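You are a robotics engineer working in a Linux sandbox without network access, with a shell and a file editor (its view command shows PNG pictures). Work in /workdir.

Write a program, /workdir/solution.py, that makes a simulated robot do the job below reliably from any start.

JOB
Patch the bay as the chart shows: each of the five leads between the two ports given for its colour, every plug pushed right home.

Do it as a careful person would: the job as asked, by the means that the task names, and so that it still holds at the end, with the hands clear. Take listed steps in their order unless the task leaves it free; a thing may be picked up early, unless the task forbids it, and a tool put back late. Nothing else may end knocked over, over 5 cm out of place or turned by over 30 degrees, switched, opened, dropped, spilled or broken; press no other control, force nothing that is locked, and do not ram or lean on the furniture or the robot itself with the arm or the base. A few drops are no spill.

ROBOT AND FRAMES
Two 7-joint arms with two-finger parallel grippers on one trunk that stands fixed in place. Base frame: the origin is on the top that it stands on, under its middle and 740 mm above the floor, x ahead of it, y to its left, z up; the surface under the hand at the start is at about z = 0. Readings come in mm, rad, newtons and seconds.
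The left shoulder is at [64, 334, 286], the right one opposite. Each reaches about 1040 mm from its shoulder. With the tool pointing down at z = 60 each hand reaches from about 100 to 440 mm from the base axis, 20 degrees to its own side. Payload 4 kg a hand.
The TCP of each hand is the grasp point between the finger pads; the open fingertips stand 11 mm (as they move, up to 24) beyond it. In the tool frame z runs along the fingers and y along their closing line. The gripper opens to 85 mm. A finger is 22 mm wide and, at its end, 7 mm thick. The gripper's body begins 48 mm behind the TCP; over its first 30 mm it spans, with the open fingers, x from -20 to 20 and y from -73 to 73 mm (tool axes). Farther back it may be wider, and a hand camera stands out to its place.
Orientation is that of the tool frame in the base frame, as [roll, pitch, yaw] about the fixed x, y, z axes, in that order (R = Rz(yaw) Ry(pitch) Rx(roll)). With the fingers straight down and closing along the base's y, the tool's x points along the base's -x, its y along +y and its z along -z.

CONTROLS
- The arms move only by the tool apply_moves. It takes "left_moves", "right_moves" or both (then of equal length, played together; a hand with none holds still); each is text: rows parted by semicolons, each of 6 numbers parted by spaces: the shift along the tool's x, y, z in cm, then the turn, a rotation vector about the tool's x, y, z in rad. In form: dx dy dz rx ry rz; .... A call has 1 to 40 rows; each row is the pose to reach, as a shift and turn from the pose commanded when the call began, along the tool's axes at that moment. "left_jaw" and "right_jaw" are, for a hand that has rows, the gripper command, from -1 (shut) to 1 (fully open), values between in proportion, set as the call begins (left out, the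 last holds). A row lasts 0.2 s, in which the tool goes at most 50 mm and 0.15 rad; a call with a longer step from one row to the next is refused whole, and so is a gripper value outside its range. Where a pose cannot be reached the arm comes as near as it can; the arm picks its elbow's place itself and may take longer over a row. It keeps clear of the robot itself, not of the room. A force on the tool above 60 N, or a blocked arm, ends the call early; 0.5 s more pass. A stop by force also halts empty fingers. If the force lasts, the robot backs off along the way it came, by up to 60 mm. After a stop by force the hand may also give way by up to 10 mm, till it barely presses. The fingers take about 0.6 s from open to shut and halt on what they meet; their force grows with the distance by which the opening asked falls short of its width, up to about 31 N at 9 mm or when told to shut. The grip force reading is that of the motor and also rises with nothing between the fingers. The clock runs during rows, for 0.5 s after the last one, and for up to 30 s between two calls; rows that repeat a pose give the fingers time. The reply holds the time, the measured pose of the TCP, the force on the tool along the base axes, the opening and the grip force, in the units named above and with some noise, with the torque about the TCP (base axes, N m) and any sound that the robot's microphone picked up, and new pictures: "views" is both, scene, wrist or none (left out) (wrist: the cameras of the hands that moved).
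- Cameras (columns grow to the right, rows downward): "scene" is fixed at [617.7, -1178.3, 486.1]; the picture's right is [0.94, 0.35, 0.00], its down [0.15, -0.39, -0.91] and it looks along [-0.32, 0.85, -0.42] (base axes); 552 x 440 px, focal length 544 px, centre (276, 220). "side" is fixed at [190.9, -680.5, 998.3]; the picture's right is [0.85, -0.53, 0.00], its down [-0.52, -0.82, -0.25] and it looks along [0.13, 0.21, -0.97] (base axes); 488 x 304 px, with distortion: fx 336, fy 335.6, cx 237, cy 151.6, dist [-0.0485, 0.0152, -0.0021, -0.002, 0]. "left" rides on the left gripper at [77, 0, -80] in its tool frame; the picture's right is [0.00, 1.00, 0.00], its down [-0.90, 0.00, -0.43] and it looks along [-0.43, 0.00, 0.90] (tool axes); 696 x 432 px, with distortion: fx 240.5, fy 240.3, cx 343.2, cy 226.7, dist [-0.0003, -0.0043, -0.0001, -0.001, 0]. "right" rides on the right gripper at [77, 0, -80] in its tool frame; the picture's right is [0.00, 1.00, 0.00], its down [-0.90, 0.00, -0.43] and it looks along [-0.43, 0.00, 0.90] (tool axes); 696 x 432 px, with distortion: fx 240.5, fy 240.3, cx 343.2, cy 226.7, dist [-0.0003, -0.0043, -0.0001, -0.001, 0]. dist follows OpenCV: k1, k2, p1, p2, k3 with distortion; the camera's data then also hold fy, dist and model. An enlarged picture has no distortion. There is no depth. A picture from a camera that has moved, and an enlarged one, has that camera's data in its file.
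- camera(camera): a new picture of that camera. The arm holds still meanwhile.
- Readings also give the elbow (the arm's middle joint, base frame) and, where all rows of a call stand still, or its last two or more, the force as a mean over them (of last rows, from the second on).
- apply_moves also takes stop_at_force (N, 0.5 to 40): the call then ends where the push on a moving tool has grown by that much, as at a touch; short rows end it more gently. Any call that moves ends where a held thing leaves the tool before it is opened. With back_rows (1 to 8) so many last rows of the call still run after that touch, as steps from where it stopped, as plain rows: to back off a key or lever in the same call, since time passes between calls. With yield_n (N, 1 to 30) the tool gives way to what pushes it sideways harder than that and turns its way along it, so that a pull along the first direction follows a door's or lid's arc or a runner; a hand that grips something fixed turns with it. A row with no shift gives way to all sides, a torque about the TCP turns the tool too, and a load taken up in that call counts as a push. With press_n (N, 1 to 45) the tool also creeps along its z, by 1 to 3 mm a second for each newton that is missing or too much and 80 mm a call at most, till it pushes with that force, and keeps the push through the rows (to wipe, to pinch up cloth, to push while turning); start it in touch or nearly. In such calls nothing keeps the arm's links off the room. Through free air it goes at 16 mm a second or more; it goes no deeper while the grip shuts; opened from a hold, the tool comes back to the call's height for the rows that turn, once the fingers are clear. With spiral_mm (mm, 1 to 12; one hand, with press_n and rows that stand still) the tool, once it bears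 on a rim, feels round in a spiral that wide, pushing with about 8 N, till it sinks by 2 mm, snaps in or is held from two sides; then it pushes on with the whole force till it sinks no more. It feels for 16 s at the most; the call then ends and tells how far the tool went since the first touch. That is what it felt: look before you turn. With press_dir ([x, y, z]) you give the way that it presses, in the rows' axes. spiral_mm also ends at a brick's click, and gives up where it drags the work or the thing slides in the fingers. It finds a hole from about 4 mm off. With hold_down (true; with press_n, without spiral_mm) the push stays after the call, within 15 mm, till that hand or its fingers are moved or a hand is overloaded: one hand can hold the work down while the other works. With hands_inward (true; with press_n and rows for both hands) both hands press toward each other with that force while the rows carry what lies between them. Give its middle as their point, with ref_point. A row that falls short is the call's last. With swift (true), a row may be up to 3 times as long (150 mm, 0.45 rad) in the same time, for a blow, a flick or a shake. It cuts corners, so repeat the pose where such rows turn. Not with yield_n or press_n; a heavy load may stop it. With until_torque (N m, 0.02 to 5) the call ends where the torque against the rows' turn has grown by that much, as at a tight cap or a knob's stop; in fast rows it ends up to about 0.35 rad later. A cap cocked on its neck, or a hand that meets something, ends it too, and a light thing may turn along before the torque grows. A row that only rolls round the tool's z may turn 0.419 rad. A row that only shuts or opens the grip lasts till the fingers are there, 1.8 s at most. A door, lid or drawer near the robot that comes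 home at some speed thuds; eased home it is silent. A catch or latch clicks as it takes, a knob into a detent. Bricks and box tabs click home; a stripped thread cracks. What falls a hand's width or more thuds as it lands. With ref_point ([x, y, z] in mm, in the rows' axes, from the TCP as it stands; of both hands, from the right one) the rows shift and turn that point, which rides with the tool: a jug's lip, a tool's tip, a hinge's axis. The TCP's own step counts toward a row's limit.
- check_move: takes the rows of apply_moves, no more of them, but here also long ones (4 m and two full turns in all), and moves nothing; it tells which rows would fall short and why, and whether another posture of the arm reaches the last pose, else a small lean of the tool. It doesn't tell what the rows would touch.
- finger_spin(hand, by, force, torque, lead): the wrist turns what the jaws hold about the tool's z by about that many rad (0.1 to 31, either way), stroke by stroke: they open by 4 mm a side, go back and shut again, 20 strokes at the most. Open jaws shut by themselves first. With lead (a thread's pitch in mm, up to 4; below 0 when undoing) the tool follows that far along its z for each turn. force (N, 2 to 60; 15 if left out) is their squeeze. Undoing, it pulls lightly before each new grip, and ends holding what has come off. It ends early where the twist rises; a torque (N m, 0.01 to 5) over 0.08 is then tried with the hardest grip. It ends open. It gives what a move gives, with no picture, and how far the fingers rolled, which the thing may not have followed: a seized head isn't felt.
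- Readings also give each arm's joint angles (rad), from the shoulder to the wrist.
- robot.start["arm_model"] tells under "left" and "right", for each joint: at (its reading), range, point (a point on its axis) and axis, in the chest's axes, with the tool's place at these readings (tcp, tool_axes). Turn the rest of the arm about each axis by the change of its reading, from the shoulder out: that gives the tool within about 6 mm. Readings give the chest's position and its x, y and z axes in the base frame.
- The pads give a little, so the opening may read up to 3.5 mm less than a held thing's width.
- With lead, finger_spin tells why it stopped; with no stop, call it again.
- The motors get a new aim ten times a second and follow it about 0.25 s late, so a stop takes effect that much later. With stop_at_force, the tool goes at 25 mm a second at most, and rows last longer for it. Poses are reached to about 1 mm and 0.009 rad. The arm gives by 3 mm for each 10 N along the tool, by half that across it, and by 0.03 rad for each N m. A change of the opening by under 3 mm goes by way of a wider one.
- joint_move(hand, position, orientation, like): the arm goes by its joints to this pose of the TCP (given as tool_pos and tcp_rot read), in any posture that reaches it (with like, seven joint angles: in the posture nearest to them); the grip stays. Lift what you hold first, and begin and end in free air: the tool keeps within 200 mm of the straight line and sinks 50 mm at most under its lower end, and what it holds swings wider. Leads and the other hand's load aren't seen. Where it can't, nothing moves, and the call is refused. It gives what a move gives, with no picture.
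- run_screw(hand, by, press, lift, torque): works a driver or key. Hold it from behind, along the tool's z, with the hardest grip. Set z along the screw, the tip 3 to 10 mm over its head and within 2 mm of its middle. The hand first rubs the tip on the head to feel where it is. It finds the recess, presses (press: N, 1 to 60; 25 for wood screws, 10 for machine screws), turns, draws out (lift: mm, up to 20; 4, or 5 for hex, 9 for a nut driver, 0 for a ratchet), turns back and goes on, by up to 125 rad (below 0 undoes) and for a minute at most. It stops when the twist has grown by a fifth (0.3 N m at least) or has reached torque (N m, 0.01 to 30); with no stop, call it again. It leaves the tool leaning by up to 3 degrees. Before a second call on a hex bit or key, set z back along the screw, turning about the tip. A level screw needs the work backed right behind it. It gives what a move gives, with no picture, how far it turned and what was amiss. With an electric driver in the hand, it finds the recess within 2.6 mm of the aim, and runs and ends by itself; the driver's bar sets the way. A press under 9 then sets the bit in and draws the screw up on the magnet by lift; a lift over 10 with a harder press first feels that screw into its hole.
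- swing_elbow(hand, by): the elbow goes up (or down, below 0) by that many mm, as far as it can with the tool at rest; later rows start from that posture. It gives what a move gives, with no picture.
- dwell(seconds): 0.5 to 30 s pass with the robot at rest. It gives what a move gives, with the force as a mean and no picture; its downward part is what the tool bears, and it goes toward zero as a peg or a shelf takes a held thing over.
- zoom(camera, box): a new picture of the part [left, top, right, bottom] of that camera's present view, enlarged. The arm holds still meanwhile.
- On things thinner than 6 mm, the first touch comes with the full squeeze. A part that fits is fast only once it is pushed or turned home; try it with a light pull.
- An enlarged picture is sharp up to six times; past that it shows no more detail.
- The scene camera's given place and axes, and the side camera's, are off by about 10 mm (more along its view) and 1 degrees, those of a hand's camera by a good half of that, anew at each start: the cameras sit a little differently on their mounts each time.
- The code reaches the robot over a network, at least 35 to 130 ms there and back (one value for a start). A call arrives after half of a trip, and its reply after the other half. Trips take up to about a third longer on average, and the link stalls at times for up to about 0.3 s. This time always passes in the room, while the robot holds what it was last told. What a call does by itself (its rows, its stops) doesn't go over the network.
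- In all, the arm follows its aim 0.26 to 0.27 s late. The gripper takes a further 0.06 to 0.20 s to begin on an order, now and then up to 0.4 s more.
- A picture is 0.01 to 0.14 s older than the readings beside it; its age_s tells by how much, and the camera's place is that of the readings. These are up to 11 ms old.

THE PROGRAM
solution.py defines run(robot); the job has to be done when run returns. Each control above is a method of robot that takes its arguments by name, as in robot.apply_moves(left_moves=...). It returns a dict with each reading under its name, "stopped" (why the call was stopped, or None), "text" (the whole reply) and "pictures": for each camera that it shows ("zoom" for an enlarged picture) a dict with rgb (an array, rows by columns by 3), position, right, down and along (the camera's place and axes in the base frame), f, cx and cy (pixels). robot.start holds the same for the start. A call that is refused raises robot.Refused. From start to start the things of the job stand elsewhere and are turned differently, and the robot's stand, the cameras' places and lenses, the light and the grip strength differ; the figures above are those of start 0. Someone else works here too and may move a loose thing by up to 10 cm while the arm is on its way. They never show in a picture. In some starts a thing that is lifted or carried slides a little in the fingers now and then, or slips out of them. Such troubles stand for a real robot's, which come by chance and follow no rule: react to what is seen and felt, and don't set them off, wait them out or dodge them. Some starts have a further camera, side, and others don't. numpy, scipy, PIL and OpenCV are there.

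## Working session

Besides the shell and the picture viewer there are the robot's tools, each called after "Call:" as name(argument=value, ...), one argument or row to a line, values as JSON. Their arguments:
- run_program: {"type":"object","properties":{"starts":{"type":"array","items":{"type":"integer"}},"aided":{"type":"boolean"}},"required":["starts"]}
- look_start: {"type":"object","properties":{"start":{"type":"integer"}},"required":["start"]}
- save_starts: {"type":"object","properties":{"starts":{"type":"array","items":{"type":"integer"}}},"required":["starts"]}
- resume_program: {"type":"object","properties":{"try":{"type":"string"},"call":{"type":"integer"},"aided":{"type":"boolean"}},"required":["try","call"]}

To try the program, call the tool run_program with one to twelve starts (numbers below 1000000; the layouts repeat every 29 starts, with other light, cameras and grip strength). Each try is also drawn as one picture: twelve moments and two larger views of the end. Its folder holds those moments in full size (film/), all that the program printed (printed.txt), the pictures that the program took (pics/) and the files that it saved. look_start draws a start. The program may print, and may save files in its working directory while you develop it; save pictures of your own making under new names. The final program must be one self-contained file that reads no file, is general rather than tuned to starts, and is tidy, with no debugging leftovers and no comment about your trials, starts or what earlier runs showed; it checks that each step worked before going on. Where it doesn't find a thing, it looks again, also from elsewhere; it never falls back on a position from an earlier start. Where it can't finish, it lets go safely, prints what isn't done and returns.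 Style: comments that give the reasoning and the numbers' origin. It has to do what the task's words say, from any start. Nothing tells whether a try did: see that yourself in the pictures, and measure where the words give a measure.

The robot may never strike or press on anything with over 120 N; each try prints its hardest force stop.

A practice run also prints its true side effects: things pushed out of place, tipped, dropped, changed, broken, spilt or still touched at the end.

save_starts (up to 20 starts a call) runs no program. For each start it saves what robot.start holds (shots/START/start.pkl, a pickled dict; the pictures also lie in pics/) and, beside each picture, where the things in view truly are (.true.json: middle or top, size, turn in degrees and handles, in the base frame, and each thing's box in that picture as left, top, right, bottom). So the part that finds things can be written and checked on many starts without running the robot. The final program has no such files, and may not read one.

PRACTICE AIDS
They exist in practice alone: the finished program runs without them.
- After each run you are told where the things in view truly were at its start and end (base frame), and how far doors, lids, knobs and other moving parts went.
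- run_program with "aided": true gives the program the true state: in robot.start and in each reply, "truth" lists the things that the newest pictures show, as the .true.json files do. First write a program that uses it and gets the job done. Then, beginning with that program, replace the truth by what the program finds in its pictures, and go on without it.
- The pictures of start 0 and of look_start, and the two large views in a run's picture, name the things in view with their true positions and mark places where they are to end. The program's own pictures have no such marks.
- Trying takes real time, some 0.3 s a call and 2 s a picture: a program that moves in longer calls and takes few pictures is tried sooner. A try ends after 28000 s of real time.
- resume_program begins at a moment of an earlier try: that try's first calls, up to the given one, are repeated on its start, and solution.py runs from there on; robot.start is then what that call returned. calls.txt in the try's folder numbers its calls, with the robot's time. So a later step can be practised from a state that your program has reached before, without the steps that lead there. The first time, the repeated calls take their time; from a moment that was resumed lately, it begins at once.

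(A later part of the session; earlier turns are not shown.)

View /workdir/pics/a.png

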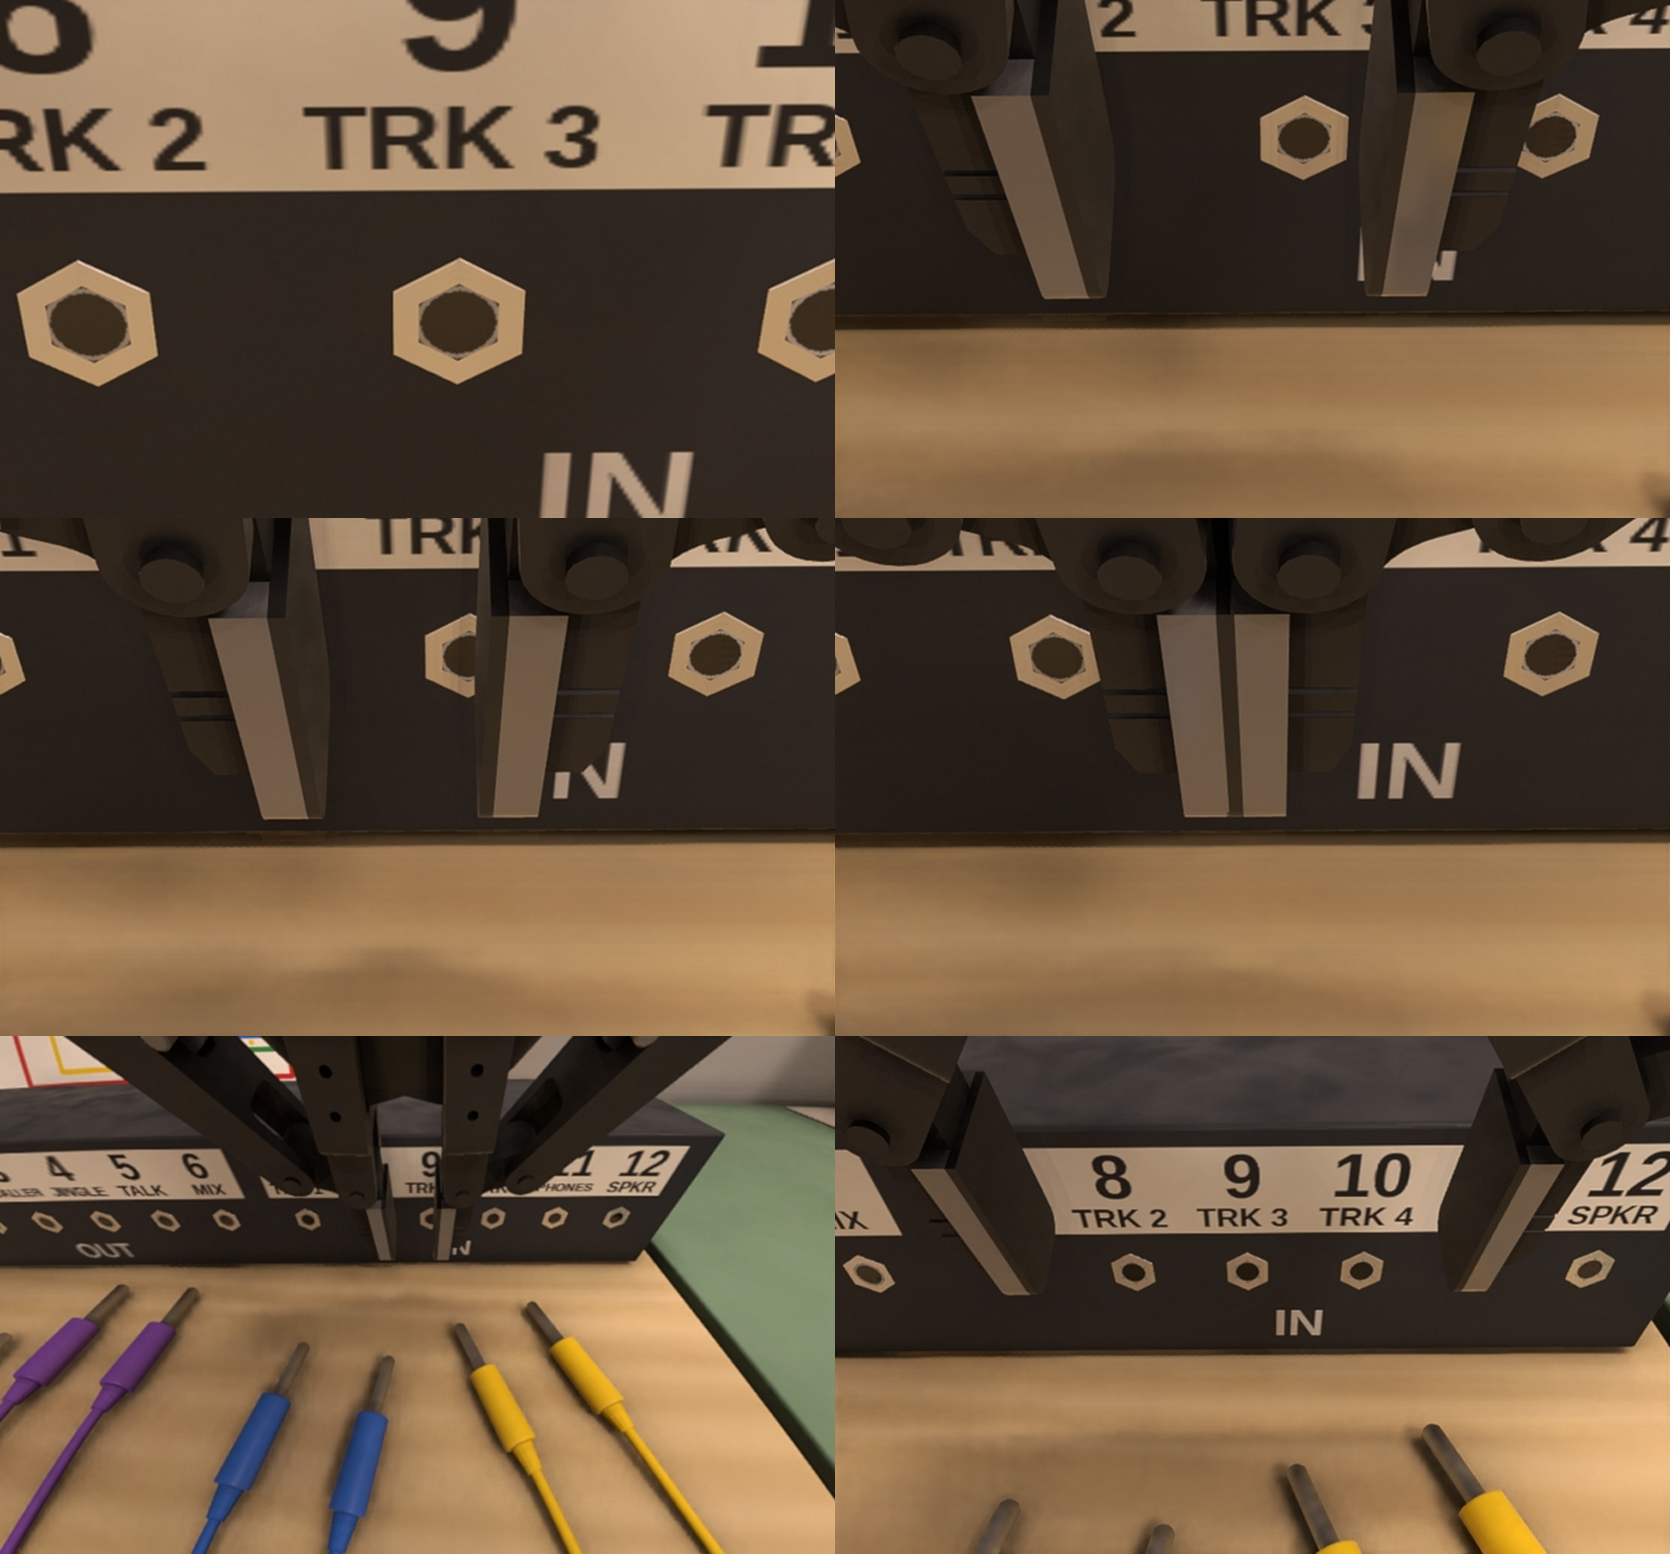

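```bash
cd /workdir; cat > dev/t1.py <<'E'
import pickle, numpy as np, cv2
from scipy.spatial.transform import Rotation as Ro
np.set_printoptions(suppress=True,linewidth=200,precision=3)
for run in ('004_start0','004_start3'):
    out=pickle.load(open(f'runs/{run}/explore.pkl','rb'))
    print(out[2].keys())
    for r in out[:14]:
        p=list(r['pictures'].values())[0]
        if 'right_tool_pos' not in r: print('   ',p['position'],p['along'],p['f'],p['cx'],p['cy'],p['rgb'].shape); continue
        R=Ro.from_euler('xyz',r['right_tcp_rot']).as_matrix()
        print(R.T@(p['position']-r['right_tool_pos']),R.T@p['along'],R.T@p['right'],p['position'],p['along'],p['age_s'])
E
python3 dev/t1.py
```

```text
dict_keys(['stopped', 'text', '1.99 times; it has an f, cx and cy of its own', 'truth', 'pictures'])
[ 76.259   0.087 -80.672] [-0.429  0.002  0.903] [ 0.002  1.    -0.001] [ 374.5 -507.4  340.5] [ 0.298  0.305 -0.905] 0.038
[ 76.768   0.306 -80.233] [-0.43   0.     0.903] [0.001 1.    0.   ] [ 377.7 -533.   204.4] [ 0.416  0.436 -0.798] 0.025
    [ 377.7 -533.   204.4] [ 0.416  0.436 -0.798] 479.2 337.3 154.0 (434, 696, 3)
    [ 377.7 -533.   204.4] [ 0.416  0.436 -0.798] 240.5 343.2 226.7 (432, 696, 3)
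[ 76.245   0.193 -80.327] [-0.43   0.001  0.903] [ 0.  1. -0.] [ 452.3 -572.2  144.8] [ 0.467  0.49  -0.737] 0.023
    [ 452.3 -572.2  144.9] [ 0.467  0.49  -0.737] 479.2 337.3 154.0 (434, 696, 3)
    [ 452.2 -572.2  144.9] [ 0.467  0.49  -0.737] 240.5 343.2 226.7 (432, 696, 3)
[ 76.116  -0.083 -80.25 ] [-0.431  0.002  0.903] [ 0.002  1.    -0.001] [ 499.4 -591.1  152.1] [ 0.082  0.509 -0.857] 0.03
    [ 499.4 -591.1  152.1] [ 0.082  0.509 -0.857] 479.2 337.3 154.0 (434, 696, 3)
    [ 499.4 -591.1  152.2] [ 0.082  0.509 -0.857] 240.5 343.2 226.7 (432, 696, 3)
[ 76.241   0.387 -80.68 ] [-0.429  0.002  0.903] [ 0.002  1.    -0.001] [ 430.2 -524.3  153.4] [ 0.503  0.104 -0.858] 0.025
    [ 430.2 -524.3  153.4] [ 0.503  0.104 -0.858] 479.2 337.3 154.0 (434, 696, 3)
    [ 430.2 -524.3  153.4] [ 0.503  0.104 -0.858] 240.5 343.2 226.7 (432, 696, 3)
[ 76.121   0.529 -80.302] [-0.429  0.     0.903] [ 0.  1. -0.] [ 363.1 -466.1  157.8] [ 0.15   0.578 -0.802] 0.032
dict_keys(['stopped', 'text', '1.99 times; it has an f, cx and cy of its own', 'truth', 'pictures'])
[ 76.557  -0.004 -80.547] [-0.43  -0.002  0.903] [-0.     1.     0.002] [ 351.3 -465.3  340.6] [ 0.288  0.318 -0.903] 0.03
[ 76.2    -0.012 -80.331] [-0.431 -0.001  0.903] [0.    1.    0.001] [ 357.2 -489.8  205.3] [ 0.405  0.446 -0.798] 0.044
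    [ 357.2 -489.8  205.3] [ 0.405  0.446 -0.798] 479.2 337.3 154.0 (434, 696, 3)
    [ 357.2 -489.8  205.3] [ 0.405  0.446 -0.798] 240.5 343.2 226.7 (432, 696, 3)
[ 76.106   0.332 -80.18 ] [-0.431 -0.001  0.902] [-0.     1.     0.001] [ 433.7 -527.2  145.4] [ 0.453  0.503 -0.736] 0.014
    [ 433.6 -527.1  145.4] [ 0.453  0.503 -0.736] 479.2 337.3 154.0 (434, 696, 3)
    [ 433.6 -527.1  145.5] [ 0.453  0.503 -0.736] 240.5 343.2 226.7 (432, 696, 3)
[ 76.279  -0.059 -80.401] [-0.429 -0.002  0.903] [-0.001  1.     0.001] [ 480.2 -545.4  153. ] [ 0.068  0.514 -0.855] 0.026
    [ 480.2 -545.4  153. ] [ 0.068  0.514 -0.855] 479.2 337.3 154.0 (434, 696, 3)
    [ 480.2 -545.4  153. ] [ 0.069  0.514 -0.855] 240.5 343.2 226.7 (432, 696, 3)
[ 76.442   0.461 -80.454] [-0.431 -0.002  0.902] [-0.     1.     0.002] [ 409.5 -481.1  151.8] [ 0.508  0.125 -0.852] 0.026
    [ 409.5 -481.1  151.9] [ 0.508  0.125 -0.852] 479.2 337.3 154.0 (434, 696, 3)
    [ 409.5 -481.1  151.9] [ 0.509  0.125 -0.852] 240.5 343.2 226.7 (432, 696, 3)
[ 75.992   0.119 -80.558] [-0.43  -0.002  0.903] [-0.001  1.     0.001] [ 339.6 -427.8  161.7] [ 0.132  0.582 -0.802] 0.015
```

```bash
cd /workdir; cat > dev/t2.py <<'E'
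import pickle, numpy as np, cv2, sys
from scipy.spatial.transform import Rotation as Ro
from scipy.optimize import least_squares
np.set_printoptions(suppress=True,linewidth=200,precision=3)
def proj(p,P,cal,alt=None):
    R=np.c_[p['right'],p['down'],p['along']]; t=p['position']
    if alt is not None: R,t=alt
    U,_,V=np.linalg.svd(R); R=U@V
    t=t+R@cal[:3]; R=R@Ro.from_rotvec(cal[3:6]).as_matrix()
    d=(P-t)@R; x=d[...,0]/d[...,2]; y=d[...,1]/d[...,2]
    if len(cal)>6: x=x*(1+cal[6]); y=y*(1+cal[6])
    k=p.get('dist',np.zeros(5)); r2=x*x+y*y; f=1+k[0]*r2+k[1]*r2*r2
    xd=x*f+2*k[2]*x*y+k[3]*(r2+2*x*x); yd=y*f+k[2]*(r2+2*y*y)+2*k[3]*x*y
    return np.stack([xd*p['f']+p['cx'],yd*p.get('fy',p['f'])+p['cy']],-1)
def frame(b):
    a=b[2]; return np.array([b[0],b[1],0]),np.array([np.cos(a),np.sin(a),0]),np.array([-np.sin(a),np.cos(a),0])
up=np.array([0,0,1.])
def rect(p,b,cal,res=.25,x0=-250,x1=250,z0=0,z1=95):
    o,ex,n=frame(b)
    X,Z=np.meshgrid(np.arange(x0,x1,res),np.arange(z1,z0,-res))
    uv=proj(p,o+X[...,None]*ex+Z[...,None]*up,cal).astype('f4')
    return cv2.remap(p['rgb'],uv[...,0],uv[...,1],cv2.INTER_CUBIC),uv
def tmpl(res,af=11.3,hole=6.8,size=9):
    g=np.arange(-size,size+res/2,res); X,Z=np.meshgrid(g,g)
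    d=np.max([np.abs(X*np.cos(a)+Z*np.sin(a)) for a in (0,np.pi/3,2*np.pi/3)],0)
    return (np.clip((af/2-d)/res+.5,0,1)*np.clip((np.hypot(X,Z)-hole/2)/res+.5,0,1)).astype('f4')
if __name__=='__main__':
  for run,b in (('004_start0',[521,-356,-44]),('004_start3',[493,-309,-42])):
    out=pickle.load(open(f'runs/{run}/explore.pkl','rb'))
    a=np.radians(b[2]); b=np.array([b[0]+55*np.sin(a),b[1]-55*np.cos(a),a])
    cal=np.zeros(6)
    views=[];last=None
    for r in out[1:25]:
        p=list(r['pictures'].values())[0]
        if 'right_tool_pos' in r: last=r
        elif 'zoom' not in r['pictures']: continue
        R=Ro.from_euler('xyz',last['right_tcp_rot']).as_matrix()
        p['alt']=(R@np.c_[[0,1,0],[-.9028,0,-.43],[-.43,0,.9028]],np.array(last['right_tool_pos'])+R@np.array([77,0,-80]))
        views.append(p)
    px=np.r_[-194+34*np.arange(6),24+34*np.arange(6)].astype(float); h=np.full(12,40.)
    for it in range(3):
        obs=[]
        for vi,p in enumerate(views):
            im,uv=rect(p,b,cal); g=im.astype('f4').mean(2)
            T=cv2.GaussianBlur(tmpl(.25),(0,0),1.5); m=cv2.matchTemplate(g,T,cv2.TM_CCOEFF_NORMED); c=T.shape[0]//2
            w=int((14 if it==0 else 2)/.25)
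            for k in range(12):
                u0=int((px[k]+250)/.25)-c; v0=int((95-h[k])/.25)-c
                sub=m[max(0,v0-w):v0+w,u0-w:u0+w]; v,u=np.unravel_index(sub.argmax(),sub.shape); s=sub.max(); v+=max(0,v0-w); u+=u0-w
                if s<.85: continue
                du=.5*(m[v,u-1]-m[v,u+1])/(m[v,u-1]-2*m[v,u]+m[v,u+1]); dv=.5*(m[v-1,u]-m[v+1,u])/(m[v-1,u]-2*m[v,u]+m[v+1,u])
                o,ex,n=frame(b); P=o+((u+du+c)*.25-250)*ex+(95-(v+dv+c)*.25)*up
                obs.append((vi,k,proj(p,P,cal),s))
        def res(x,alt=False,foc=False):
            o,ex,n=frame(x[:3]); X=x[9:21]-x[9:21].mean()
            c=np.r_[x[3:9],x[22]] if foc else x[3:9]
            r=[]
            for vi,k,uv,s in obs:
                p=views[vi]; P=o+X[k]*ex+x[21]*up
                r.append((proj(p,P,c,p['alt'] if alt else None)-uv)*np.linalg.norm(P-p['position'])/p['f'])
            return np.r_[np.ravel(r),x[9:21].mean(),x[22]*1e-3]
        x0=np.r_[b,cal,px,h[0],0]
        s=least_squares(res,x0,loss='soft_l1',f_scale=.3,x_scale='jac'); x=s.x
        b=x[:3];cal=x[3:9];px=x[9:21];h[:]=x[21]
        print(len(obs),'rms',np.sqrt(np.mean(s.fun**2)),b,np.degrees(b[2]),cal,x[21])
    print(px,np.diff(px)); print('score',np.mean([o[3] for o in obs]))
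    for vi in range(len(views)):
        rr=np.array([s.fun[2*i:2*i+2] for i,o in enumerate(obs) if o[0]==vi]); print(vi,len(rr),rr.mean(0),rr.std(0)) if len(rr) else 0
    for kw in (dict(alt=True),dict(foc=True)):
        s2=least_squares(res,x,loss='soft_l1',f_scale=.3,x_scale='jac',kwargs=kw); print(kw,np.sqrt(np.mean(s2.fun**2)),s2.x[:9],s2.x[21:])
    cv2.imwrite(f'pics/{run}.png',rect(views[3],b,cal,res=.1,x0=40,x1=140,z0=20,z1=90)[0][...,::-1])
E
python3 dev/t2.py
```

```text
7 rms 0.021087421211463054 [ 398.606 -535.668   -0.794] -45.4978190410607 [ -0.674 -42.35   -0.376  -0.197  -0.158  -0.009] 131.45342654027021
8 rms 300.75639734473015 [ 373.448 -570.456   -1.765] -101.14945688075228 [-73.406  43.69   14.085   0.717  -0.754  -2.639] 148.20300967153366Traceback (most recent call last):
  File "/workdir/dev/t2.py", line 49, in <module>
    sub=m[max(0,v0-w):v0+w,u0-w:u0+w]; v,u=np.unravel_index(sub.argmax(),sub.shape); s=sub.max(); v+=max(0,v0-w); u+=u0-w
                                                            ~~~~~~~~~~^^
ValueError: attempt to get argmax of an empty sequence
```

```bash
cd /workdir; cat > dev/t3.py <<'E'
import sys; sys.path.insert(0,'dev')
from t2 import *
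out=pickle.load(open(f'runs/004_start0/explore.pkl','rb'))
b=[521,-356,-44];a=np.radians(b[2]); b=np.array([b[0]+55*np.sin(a),b[1]-55*np.cos(a),a])
ims=[rect(list(out[i]['pictures'].values())[0],b,np.zeros(6),res=.4)[0][...,::-1] for i in (1,2,5,8)]
cv2.imwrite('pics/a.png',np.vstack(ims))
E
python3 dev/t3.py
```

```text
(no output)
```

View /workdir/pics/a.png

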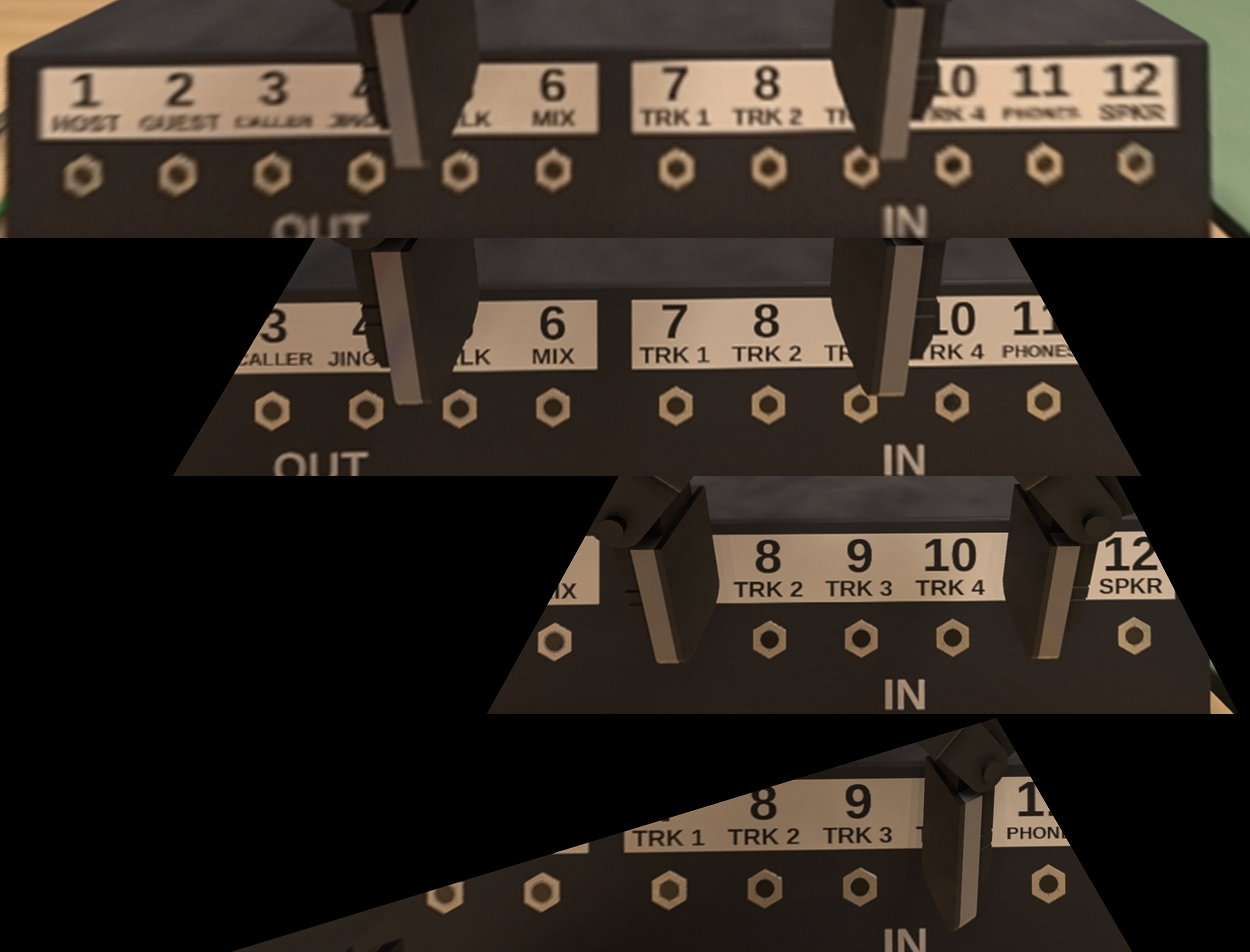

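```bash
cd /workdir; sed -i 's/px=np.r_\[-194+34\*np.arange(6),24+34\*np.arange(6)\].astype(float); h=np.full(12,40.)/px=np.r_[-210+37*np.arange(6),25+37*np.arange(6)].astype(float); h=np.full(12,30.)/; s/af=11.3,hole=6.8,size=9/af=13.4,hole=7.6,size=10/' dev/t2.py; python3 dev/t2.py
```

```text
108 rms 4.223121177259531 [ 482.834 -395.823   -0.767] -43.94363793016556 [-3.767  3.921 -8.921 -0.014 -0.001  0.008] 40.279010281369516
101 rms 0.15224044301210873 [ 482.811 -395.841   -0.767] -43.94562982970769 [-3.644  4.352 -9.185 -0.013 -0.002  0.008] 40.50768348304645
104 rms 0.5374452185553734 [ 482.786 -395.797   -0.767] -43.93681105251731 [-3.649  4.727 -9.217 -0.011 -0.002  0.008] 40.446204606157146
[-209.753 -171.956 -135.55   -98.488  -61.468  -24.536   24.534   61.511   98.397  135.473  172.416  209.421] [37.797 36.406 37.062 37.02  36.932 49.07  36.977 36.886 37.076 36.943 37.005]
score 0.97360474
0 12 [0.07  0.373] [0.22  0.104]
1 9 [-0.142  0.151] [0.072 0.077]
2 8 [0.064 0.035] [0.05  0.074]
3 5 [-0.082 -0.155] [0.053 0.047]
4 7 [-0.005  0.036] [0.188 0.043]
5 5 [-0.127 -0.084] [0.105 0.03 ]
6 9 [-1.014  0.19 ] [2.028 0.81 ]
7 5 [-0.105 -0.26 ] [0.058 0.019]
8 6 [-0.015  0.057] [0.238 0.081]
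9 6 [-0.21  -0.087] [0.206 0.08 ]
10 8 [0.173 0.122] [0.222 0.39 ]
11 6 [-0.042 -0.13 ] [0.043 0.029]
12 5 [ 0.14  -0.145] [0.179 0.026]
13 3 [-0.025 -0.239] [0.236 0.014]
14 7 [0.152 0.033] [0.081 0.036]
15 3 [ 0.061 -0.044] [0.045 0.03 ]
{'alt': True} 0.4914637943881015 [ 482.766 -395.971   -0.767   -3.699    5.635   -9.349   -0.007   -0.001    0.008] [39.726  0.   ]
{'foc': True} 0.5484009490181583 [ 482.774 -395.837   -0.767   -3.68     4.732   -8.928   -0.01    -0.002    0.008] [40.443 -0.002]
107 rms 5.46143732378201 [ 456.627 -350.401   -0.729] -41.759377530289036 [ 3.66   2.703 -4.828 -0.001  0.005 -0.003] 40.66026574107727
104 rms 0.498318203012262 [ 456.634 -350.377   -0.729] -41.765558612342176 [ 3.84   2.696 -4.858 -0.001  0.004 -0.003] 40.74636925741596
102 rms 0.3297291007812041 [ 456.644 -350.396   -0.729] -41.76516022706038 [ 3.717  2.478 -4.81  -0.002  0.005 -0.003] 40.68069604573225
[-208.568 -172.29  -135.43   -98.527  -61.434  -24.538   24.41    61.359   98.32   135.256  172.225  209.218] [36.278 36.86  36.903 37.092 36.896 48.948 36.95  36.96  36.936 36.968 36.994]
score 0.9570711
0 12 [0.136 0.038] [0.278 0.032]
1 9 [-0.033 -0.15 ] [0.064 0.023]
2 8 [-0.021  0.092] [0.062 0.062]
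3 5 [-0.313 -0.05 ] [0.07  0.025]
4 6 [0.09  0.184] [0.112 0.14 ]
5 5 [-0.081  0.092] [0.156 0.058]
6 8 [-0.34   0.027] [1.338 0.164]
7 5 [-0.124 -0.121] [0.027 0.082]
8 7 [0.09 0.15] [0.208 0.108]
9 6 [-0.096 -0.013] [0.201 0.058]
10 7 [ 0.07  -0.248] [0.236 0.377]
11 5 [ 0.016 -0.325] [0.027 0.043]
12 5 [-0.054  0.018] [0.102 0.154]
13 3 [-0.16  -0.135] [0.078 0.041]
14 7 [-0.071  0.072] [0.129 0.087]
15 4 [-0.148 -0.042] [0.04  0.037]
{'alt': True} 0.38339295568019344 [ 456.071 -350.38    -0.728    3.962    2.623   -4.771   -0.002    0.005   -0.004] [39.994  0.   ]
{'foc': True} 0.3414519003334347 [ 456.646 -350.323   -0.729    3.752    2.492   -5.221   -0.002    0.005   -0.003] [40.653  0.003]
```

```bash
cd /workdir; python3 - <<'E'
s=open('dev/t2.py').read()
s=s.replace("obs.append((vi,k,proj(p,P,cal),s))","q=proj(p,P+np.array([[0,0,9],[0,0,-9]])[:,None]+np.array([9*ex,-9*ex])[None],cal)\n                if q.min()>2 and q[...,0].max()<694 and q[...,1].max()<430 and s>.92-.07*(it==0): obs.append((vi,k,proj(p,P,cal),s))")
s=s.replace("X=x[9:21]-x[9:21].mean()","X=np.r_[-209.5+37*np.arange(6),24.5+37*np.arange(6)]").replace("x[9:21].mean(),x[22]*1e-3]","x[9:21]-X,x[22]*1e-3]")
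s=s.replace("    for vi in range(len(views)):\n        rr=np.array([s.fun[2*i:2*i+2] for i,o in enumerate(obs) if o[0]==vi]); print(vi,len(rr),rr.mean(0),rr.std(0)) if len(rr) else 0\n","")
s=s.replace("s2.x[:9],s2.x[21:])","s2.x[:9],s2.x[21:])\n        if 'alt' in kw:\n          for vi in range(len(views)):\n            i=[i for i,o in enumerate(obs) if o[0]==vi]; r1=s.fun[:2*len(obs)].reshape(-1,2)[i]; r2=s2.fun[:2*len(obs)].reshape(-1,2)[i]; print(vi,len(i),r1.mean(0),r1.std(0),r2.mean(0),r2.std(0))")
open('dev/t2.py','w').write(s)
E
python3 dev/t2.py
```

```text
97 rms 0.1567628994800538 [ 482.773 -395.77    -0.767] -43.950005643898564 [-3.612  4.252 -9.153 -0.013 -0.002  0.008] 40.40491047036894
94 rms 0.15125485462403096 [ 482.78  -395.782   -0.767] -43.94416611615429 [-3.622  4.283 -9.155 -0.013 -0.002  0.008] 40.40654591617647
94 rms 0.15071258407359664 [ 482.783 -395.783   -0.767] -43.94489476373577 [-3.621  4.285 -9.157 -0.013 -0.002  0.008] 40.40794486978458
[-209.5 -172.5 -135.5  -98.5  -61.5  -24.5   24.5   61.5   98.5  135.5  172.5  209.5] [37. 37. 37. 37. 37. 49. 37. 37. 37. 37. 37.]
score 0.9757249
{'alt': True} 0.16885887220447396 [ 482.799 -396.084   -0.767   -3.448    5.551   -9.39    -0.008   -0.002    0.008] [40.044  0.   ]
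0 11 [0.108 0.259] [0.07 0.06] [ 0.115 -0.034] [0.048 0.139]
1 8 [-0.121  0.036] [0.058 0.034] [-0.122 -0.23 ] [0.035 0.091]
2 8 [0.019 0.073] [0.046 0.048] [-0.191  0.188] [0.182 0.077]
3 4 [-0.1   -0.128] [0.019 0.028] [-0.193 -0.024] [0.027 0.005]
4 7 [-0.066  0.013] [0.196 0.12 ] [0.192 0.19 ] [0.114 0.101]
5 5 [-0.177 -0.111] [0.111 0.083] [-0.032  0.027] [0.027 0.07 ]
6 6 [ 0.03  -0.118] [0.069 0.108] [ 0.237 -0.025] [0.136 0.077]
7 4 [-0.131 -0.289] [0.033 0.077] [ 0.141 -0.086] [0.066 0.03 ]
8 6 [-0.058  0.111] [0.165 0.114] [-0.055  0.142] [0.048 0.125]
9 5 [-0.206 -0.071] [0.094 0.07 ] [-0.251  0.049] [0.037 0.071]
10 7 [ 0.071 -0.009] [0.174 0.033] [-0.041 -0.022] [0.067 0.037]
11 6 [-0.049 -0.149] [0.042 0.048] [-0.232 -0.162] [0.018 0.02 ]
12 5 [ 0.322 -0.069] [0.035 0.015] [ 0.038 -0.01 ] [0.05  0.036]
13 3 [ 0.14  -0.175] [0.018 0.023] [-0.09  -0.092] [0.021 0.008]
14 6 [0.113 0.086] [0.053 0.036] [0.388 0.059] [0.13  0.063]
15 3 [-0.009 -0.024] [0.02  0.026] [ 0.118 -0.096] [0.007 0.019]
{'foc': True} 0.1501645544396419 [ 482.774 -395.797   -0.767   -3.613    4.322   -8.989   -0.012   -0.002    0.008] [40.441 -0.001]
93 rms 0.1588443287163911 [ 456.519 -350.207   -0.729] -41.76213409383614 [ 3.826  2.436 -4.632 -0.001  0.005 -0.003] 40.28531861492746
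83 rms 0.14682977150551468 [ 456.588 -350.217   -0.729] -41.76362103858722 [ 3.829  2.599 -4.701 -0.     0.005 -0.003] 40.35747735409059
83 rms 0.14693845318096316 [ 456.587 -350.21    -0.729] -41.764273941870975 [ 3.845  2.599 -4.704 -0.001  0.005 -0.003] 40.36332910253604
[-209.5 -172.5 -135.5  -98.5  -61.5  -24.5   24.5   61.5   98.5  135.5  172.5  209.5] [37. 37. 37. 37. 37. 49. 37. 37. 37. 37. 37.]
score 0.9650128
{'alt': True} 0.16894586535613312 [ 456.057 -350.284   -0.729    4.266    3.016   -4.792   -0.001    0.004   -0.003] [40.011  0.   ]
0 7 [0.258 0.136] [0.066 0.03 ] [0.219 0.116] [0.024 0.077]
1 7 [ 0.006 -0.047] [0.086 0.017] [-0.042 -0.052] [0.027 0.094]
2 8 [-0.06   0.053] [0.062 0.05 ] [-0.081  0.156] [0.209 0.055]
3 5 [-0.391 -0.073] [0.08  0.023] [-0.086  0.033] [0.078 0.029]
4 6 [0.005 0.2  ] [0.1   0.056] [-0.104  0.006] [0.102 0.113]
5 3 [-0.096  0.08 ] [0.01  0.006] [-0.279 -0.113] [0.075 0.027]
6 6 [0.059 0.038] [0.066 0.032] [ 0.048 -0.077] [0.033 0.113]
7 4 [-0.203 -0.08 ] [0.017 0.016] [-0.146 -0.063] [0.04  0.098]
8 5 [0.13  0.097] [0.128 0.067] [-0.086  0.054] [0.054 0.025]
9 5 [ 0.019 -0.036] [0.095 0.046] [-0.272 -0.029] [0.017 0.028]
10 5 [ 0.212 -0.039] [0.089 0.049] [-0.009 -0.257] [0.07  0.158]
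11 5 [ 0.073 -0.261] [0.021 0.014] [-0.142 -0.221] [0.043 0.036]
12 4 [ 0.151 -0.07 ] [0.08  0.065] [0.282 0.123] [0.067 0.13 ]
13 3 [-0.018 -0.144] [0.007 0.043] [ 0.11  -0.073] [0.022 0.056]
14 7 [-0.107 -0.02 ] [0.033 0.085] [0.356 0.118] [0.064 0.093]
15 3 [-0.275 -0.148] [0.028 0.012] [ 0.19  -0.143] [0.007 0.013]
{'foc': True} 0.1463231115363099 [ 456.585 -350.222   -0.729    3.859    2.621   -4.584   -0.       0.004   -0.003] [40.393 -0.001]
```

```bash
cd /workdir; cat > dev/p1_core.py <<'E'
import re

import cv2
import numpy as np
from scipy.optimize import least_squares
from scipy.spatial.transform import Rotation

UP = np.array([0.0, 0.0, 1.0])

# The bay, measured in calibrated pictures (mm). Bay coordinates: x along the
# front from port 1 to port 12, y into the bay (0 on the front), z up.
BAY_LENGTH, BAY_DEPTH, BAY_HEIGHT = 483.0, 110.0, 88.0
PORT_X = np.r_[-209.5 + 37.0 * np.arange(6), 24.5 + 37.0 * np.arange(6)]
PORT_Z = 40.0
NUT_FLATS, NUT_HOLE = 13.4, 7.6


class Trouble(Exception):
    """A step did not work out."""


def unit(v):
    return v / np.linalg.norm(v)


def turn(rotvec):
    return Rotation.from_rotvec(rotvec).as_matrix()


def rotvec(matrix):
    return Rotation.from_matrix(matrix).as_rotvec()


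def heading(angle):
    return np.array([np.cos(angle), np.sin(angle), 0.0])


def grip_axes(ahead, tilt=0.0, roll=0.0):
    """Tool axes for fingers that close across the level direction `ahead`,
    with the camera behind them. tilt leans the wrist back, roll leans it to
    the right."""
    z = np.sin(tilt) * ahead - np.cos(tilt) * UP
    x = -np.cos(tilt) * ahead - np.sin(tilt) * UP
    return turn(ahead * roll) @ np.c_[x, np.cross(z, x), z]


# ---------------------------------------------------------------- pictures

class View:
    """One picture with its camera. `mount` is the camera's error on its
    mount: a shift and a rotation vector in the camera's own axes."""

    def __init__(self, picture, mount):
        self.rgb = np.ascontiguousarray(picture["rgb"])
        self.size = np.array(self.rgb.shape[1::-1])
        self.focal = np.array([picture["f"], picture.get("fy", picture["f"])])
        # The given centre counts from the picture's corner, arrays from the first pixel's middle.
        self.centre = np.array([picture["cx"], picture["cy"]]) - 0.5
        self.dist = np.array(picture.get("dist", np.zeros(5)), float)
        u, _, vt = np.linalg.svd(np.c_[picture["right"], picture["down"], picture["along"]])
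        self.given_axes = u @ vt
        self.given_place = np.array(picture["position"], float)
        self.remount(mount)

    def remount(self, mount):
        self.place = self.given_place + self.given_axes @ mount[:3]
        self.axes = self.given_axes @ turn(mount[3:])

    def project(self, points):
        d = (points - self.place) @ self.axes
        depth = np.maximum(d[..., 2], 1e-3)
        x, y = d[..., 0] / depth, d[..., 1] / depth
        k1, k2, p1, p2 = self.dist[:4]
        r2 = np.minimum(x * x + y * y, 4.0)  # the lens model only holds within the picture
        radial = 1 + k1 * r2 + k2 * r2 * r2
        if self.dist.any():
            x, y = (x * radial + 2 * p1 * x * y + p2 * (r2 + 2 * x * x),
                    y * radial + p1 * (r2 + 2 * y * y) + 2 * p2 * x * y)
        return np.clip(np.stack([x, y], -1) * self.focal + self.centre, -1e4, 1e4)

    def holds(self, pixels, margin=1.0):
        return np.all((pixels >= margin) & (pixels <= self.size - 1 - margin), -1)

    def sample(self, points, image=None):
        """The picture's values at a 2-D grid of points, and where they lie inside it."""
        pixels = self.project(points).astype(np.float32)
        values = cv2.remap(self.rgb if image is None else image, pixels[..., 0], pixels[..., 1],
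                           cv2.INTER_LINEAR, borderMode=cv2.BORDER_REPLICATE)
        return values, self.holds(pixels)


def grid(origin, across, along, xs, ys):
    return origin + np.asarray(xs)[None, :, None] * across + np.asarray(ys)[:, None, None] * along


# --------------------------------------------------------------------- arm

class Arm:
    """The right arm, moved to poses in the base frame."""

    def __init__(self, robot):
        self.robot = robot
        self.mount = np.zeros(6)
        self.take(robot.start)

    def take(self, reply):
        self.reply = reply
        self.place = np.array(reply["right_tool_pos"], float)
        self.axes = Rotation.from_euler("xyz", reply["right_tcp_rot"]).as_matrix()
        self.force = np.array(reply["right_wrist_force"], float)
        self.gap = float(reply["right_finger_gap"])
        self.stopped = reply["stopped"]

    def rows(self, poses, step, hold=0):
        """Rows through the poses. They count from the measured pose, so each
        move also takes out what the last one missed."""
        rows, last = [], np.zeros(6)
        for place, axes in poses:
            goal = np.r_[self.axes.T @ (place - self.place), rotvec(self.axes.T @ axes)]
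            count = int(np.ceil(max(np.linalg.norm((goal - last)[:3]) / step,
                                    np.linalg.norm((goal - last)[3:]) / 0.12, 1)))
            rows += [last + (goal - last) * (k + 1) / count for k in range(count)]
            last = goal
        rows += [last] * hold
        return [" ".join("%.5f" % v for v in np.r_[row[:3] / 10, row[3:]]) for row in rows]

    def follow(self, poses, step=35.0, hold=0, gap=None, **options):
        if gap is not None:
            options["right_jaw"] = float(np.clip(gap / 42.5 - 1, -1, 1))
        rows = self.rows(poses, step, hold)
        self.take(self.robot.apply_moves(right_moves=";".join(rows[:40]), **options))

    def move(self, place, axes=None, **options):
        self.follow([(place, self.axes if axes is None else axes)], **options)

    def picture(self):
        return View(self.robot.camera(camera="right")["pictures"]["right"], self.mount)

    def zoom(self, box):
        reply = self.robot.zoom(camera="right", box=[int(v) for v in box])
        return View(reply["pictures"]["zoom"], self.mount)


# --------------------------------------------------------------------- bay

class Bay:
    """The bay's frame: the middle of its front's lower edge and its turn."""

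    def __init__(self, x, y, yaw):
        self.numbers = np.array([x, y, yaw])
        self.origin = np.array([x, y, 0.0])
        self.along = heading(yaw)
        self.inward = heading(yaw + np.pi / 2)
        self.axes = np.c_[self.along, self.inward, UP]

    def point(self, x, y, z):
        return self.origin + self.axes @ np.array([x, y, z], float)

    def local(self, points):
        return (points - self.origin) @ self.axes

    def port(self, index):
        return self.point(PORT_X[index], 0, PORT_Z)

    def corners(self):
        return np.array([self.point(x, y, z) for x in (-BAY_LENGTH / 2, BAY_LENGTH / 2)
                         for y in (0, BAY_DEPTH) for z in (0, BAY_HEIGHT)])


def outline_mask(view, points):
    mask = np.zeros(view.rgb.shape[:2], np.uint8)
    cv2.fillConvexPoly(mask, cv2.convexHull(np.round(view.project(points) * 4).astype(np.int32)), 1, shift=2)
    return mask > 0


def hand_mask(view, place, axes, gap, slack):
    """Where the hand itself may show: the pads, their links and the body, as
    boxes in the tool frame grown by `slack` mm."""
    mask = np.zeros(view.rgb.shape[:2], bool)
    tip = 11 + 13 * np.sqrt(max(1 - (gap / 86) ** 2, 0))  # 11 mm when open, 24 when shut
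    half = gap / 2
    for side in (-1, 1):
        for slices in ([(11, half, half + 14, tip), (11, half, half + 14, tip - 38)],
                       [(19, half - 1, half + 20, tip - 36), (19, 5, 73, -55), (19, half, half + 32, tip - 45)],
                       [(30, 0, 40, -50), (38, 0, 73, -72)]):
            box = [(x * (width + slack), side * y, z + slack) for width, inner, outer, z in slices
                   for x in (-1, 1) for y in (inner - slack, outer + slack)]
            mask |= outline_mask(view, place + np.array(box) @ axes.T)
    return mask


def find_bay_roughly(view, hidden, shoulder):
    """The black box of the bay's size in a picture from above. Returns the
    bay and the share of the visible outline that is dark, or None."""
    light = np.log(cv2.GaussianBlur(view.rgb.max(2).astype(np.float32), (0, 0), 1.5) + 4)
    black, usual = np.percentile(light[~hidden], [4, 60])
    dark = np.clip((black + 0.45 * (usual - black) - light) * 5, -1, 1).astype(np.float32)
    dark[hidden] = 0
    # First a bar of the bay's size, turned in steps, over a 5 mm map at two thirds of its height.
    steps = np.arange(-700, 700, 5.0)
    middle = np.r_[view.place[:2], 60.0]
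    plan, inside = view.sample(grid(middle, heading(0), heading(np.pi / 2), steps, steps), dark)
    plan[~inside] = 0
    x, y = np.meshgrid(np.arange(-56, 57) * 5.0, np.arange(-56, 57) * 5.0)
    best = (-np.inf,)
    for yaw in np.radians(np.arange(0, 180, 6)):
        beyond = np.maximum(np.abs(x * np.cos(yaw) + y * np.sin(yaw)) - BAY_LENGTH / 2,
                            np.abs(y * np.cos(yaw) - x * np.sin(yaw)) - BAY_DEPTH / 2)
        bar = (beyond < 0) - 0.7 * ((beyond > 15) & (beyond < 40))
        _, score, _, spot = cv2.minMaxLoc(cv2.filter2D(plan, -1, bar.astype(np.float32)))
        best = max(best, (score, yaw, spot))
    _, yaw, spot = best
    centre = middle + np.r_[steps[spot[0]], steps[spot[1]], 0]
    if heading(yaw + np.pi / 2) @ (centre - shoulder) < 0:  # the front is the side towards the arm
        yaw -= np.pi
    numbers = np.r_[(centre - heading(yaw + np.pi / 2) * BAY_DEPTH / 2)[:2], yaw]

    # Then the box's true outline is shifted until it covers the most black.
    def covered(trial):
        return dark[outline_mask(view, Bay(*trial).corners())].sum()

    score = covered(numbers)
    for size in (16, 8, 4, 2):
        changes = np.array([[*heading(numbers[2])[:2], 0], [*heading(numbers[2] + np.pi / 2)[:2], 0],
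                            [0, 0, 1 / 240]]) * size
        for _ in range(10):
            trials = [numbers + sign * change for change in changes for sign in (-1, 1)]
            scores = [covered(trial) for trial in trials]
            if max(scores) <= score:
                break
            score, numbers = max(scores), trials[int(np.argmax(scores))]
    bay = Bay(*numbers)
    shown = outline_mask(view, bay.corners()) & ~hidden
    if shown.sum() < 5000 or np.mean(dark[shown] > 0) < 0.7:
        return None
    return bay


def find_nuts(view, bay, reach):
    """Centres of the ports' hexagon nuts within `reach` mm of the port row
    (as bay x, bay z, match score), from the picture laid flat on the front."""
    cell = 0.33
    xs = np.arange(PORT_X[0] - reach - 12, PORT_X[-1] + reach + 12, cell)
    zs = np.arange(PORT_Z - reach - 12, PORT_Z + reach + 12, cell)
    front, inside = view.sample(grid(bay.origin, bay.along, UP, xs, zs), view.rgb.astype(np.float32).mean(2))
    half = int(10 / cell)
    x, z = np.meshgrid(np.arange(-half, half + 1) * cell, np.arange(-half, half + 1) * cell)
    flat = np.max([np.abs(x * np.cos(a) + z * np.sin(a)) for a in np.radians([0, 60, 120])], 0)
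    nut = np.clip((NUT_FLATS / 2 - flat) / cell + 0.5, 0, 1) * np.clip((np.hypot(x, z) - NUT_HOLE / 2) / cell + 0.5, 0, 1)
    match = cv2.matchTemplate(front, cv2.GaussianBlur(nut.astype(np.float32), (0, 0), 0.6 / cell), cv2.TM_CCOEFF_NORMED)
    whole = cv2.erode(inside.astype(np.uint8), np.ones((2 * half + 1,) * 2, np.uint8))[half:-half, half:-half] > 0
    peaks = (match == cv2.dilate(match, np.ones((31, 31), np.uint8))) & (match > 0.75) & whole
    nuts = []
    for row, col in np.argwhere(peaks[1:-1, 1:-1]) + 1:
        offsets = [0.5 * (a - c) / min(a - 2 * b + c, -1e-9)
                   for a, b, c in (match[row, col - 1:col + 2], match[row - 1:row + 2, col])]
        nuts.append((xs[col + half] + offsets[0] * cell, zs[row + half] + offsets[1] * cell, match[row, col]))
    return np.array(nuts).reshape(-1, 3)


def number_nuts(nuts):
    """Which nut is which port, where the bay is only roughly known: the wider
    gap between ports 6 and 7 and the row's two ends settle it."""
    best = []
    for first in nuts:
        for index in range(len(PORT_X)):
            for scale in np.arange(0.85, 1.16, 0.02):
                expected = first[0] + (PORT_X - PORT_X[index]) * scale
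                off = np.abs(nuts[:, 0, None] - expected)
                near = (off.min(1) < 5) & (np.abs(nuts[:, 1] - first[1]) < 4 + 0.06 * np.abs(nuts[:, 0] - first[0]))
                best = max(best, [np.sum(6 - off.min(1)[near]), list(zip(np.flatnonzero(near), off.argmin(1)[near]))])
    return best[1] if best else []


def fit_bay(sightings, bay, mount, free_mount=True):
    """The bay's pose and the camera's mounting error that best explain the
    sightings (view, port index, pixel). Returns them and each miss in mm."""
    views = list({id(view): view for view, _, _ in sightings}.values())
    groups = [(view, np.array([i for v, i, _ in sightings if v is view]),
               np.array([p for v, _, p in sightings if v is view])) for view in views]

    def misses(numbers):
        trial, out = Bay(*numbers[:3]), []
        for view, indices, pixels in groups:
            view.remount(numbers[3:] if free_mount else mount)
            ports = trial.origin + PORT_X[indices, None] * trial.along + PORT_Z * UP
            depth = np.clip((ports - view.place) @ view.axes[:, 2], 50, 400)
            out.append((view.project(ports) - pixels) * depth[:, None] / view.focal)
        # The mount is good to some 6 mm and 0.6 degrees, a sighting to 0.15 mm.
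        return np.r_[np.concatenate(out).ravel(), numbers[3:] / np.repeat([6.0, 0.01], 3) * 0.15]

    fit = least_squares(misses, np.r_[bay.numbers, mount], loss="soft_l1", f_scale=0.3,
                        x_scale=[1, 1, 0.005, 1, 1, 1, 0.005, 0.005, 0.005])
    off = np.linalg.norm(misses(fit.x)[:-6].reshape(-1, 2), axis=1)
    return Bay(*fit.x[:3]), (fit.x[3:] if free_mount else mount), off


def sight_ports(view, bay, reach):
    """Sightings of the ports whose nuts show within `reach` mm of their expected places."""
    sightings = []
    for x, z, score in find_nuts(view, bay, reach):
        index = int(np.argmin(np.abs(PORT_X - x)))
        if score > 0.88 and np.hypot(x - PORT_X[index], z - PORT_Z) < reach:
            sightings.append((view, index, view.project(bay.point(x, 0, z))))
    return sightings
E
cat > dev/t4.py <<'E'
import pickle,json,glob,time
exec(open('dev/p1_core.py').read())
ims=[]
for s in range(29):
    st=pickle.load(open(f'shots/{s}/start.pkl','rb'))
    v=View(st['pictures']['right'],np.zeros(6))
    R=Rotation.from_euler('xyz',st['right_tcp_rot']).as_matrix()
    t=time.time()
    hid=hand_mask(v,np.array(st['right_tool_pos']),R,85,8)
    b=find_bay_roughly(v,hid,np.array([64,-334,286.]))
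    tr=[t for f in glob.glob(f'shots/{s}/pics/*.true.json') for t in json.load(open(f))['things'] if 'bay' in t['name']]
    im=v.rgb[...,::-1].copy(); im[hid]=im[hid]//2+60
    if b is not None:
        if tr: print(s,b.point(0,55,44).round()-tr[0]['centre'],round(np.degrees(b.numbers[2])-tr[0]['yaw']),round(time.time()-t,2))
        cv2.polylines(im,[cv2.convexHull(v.project(b.corners()).astype(np.int32))],True,(0,0,255),2)
    else: print(s,None)
    ims.append(cv2.resize(im,(300,186),interpolation=cv2.INTER_AREA))
ims.append(ims[0]*0)
cv2.imwrite('/workdir/pics/a.png',np.vstack([np.hstack(ims[r*5:r*5+5]) for r in range(6)]))
E
python3 dev/t4.py
```

```text
0 [ 0. -5.  0.] 1 0.16
3 [  5. -10.   0.] 0 0.16
12 [13.  2.  0.] 1 0.24
14 [ 4. -2.  0.] 0 0.2
15 [-1.  7.  0.] -1 0.19
22 [11. -8.  0.] 1 0.19
25 [-1.  3.  0.] 1 0.19
27 [ 8. -6.  0.] 0 0.15
28 None
```

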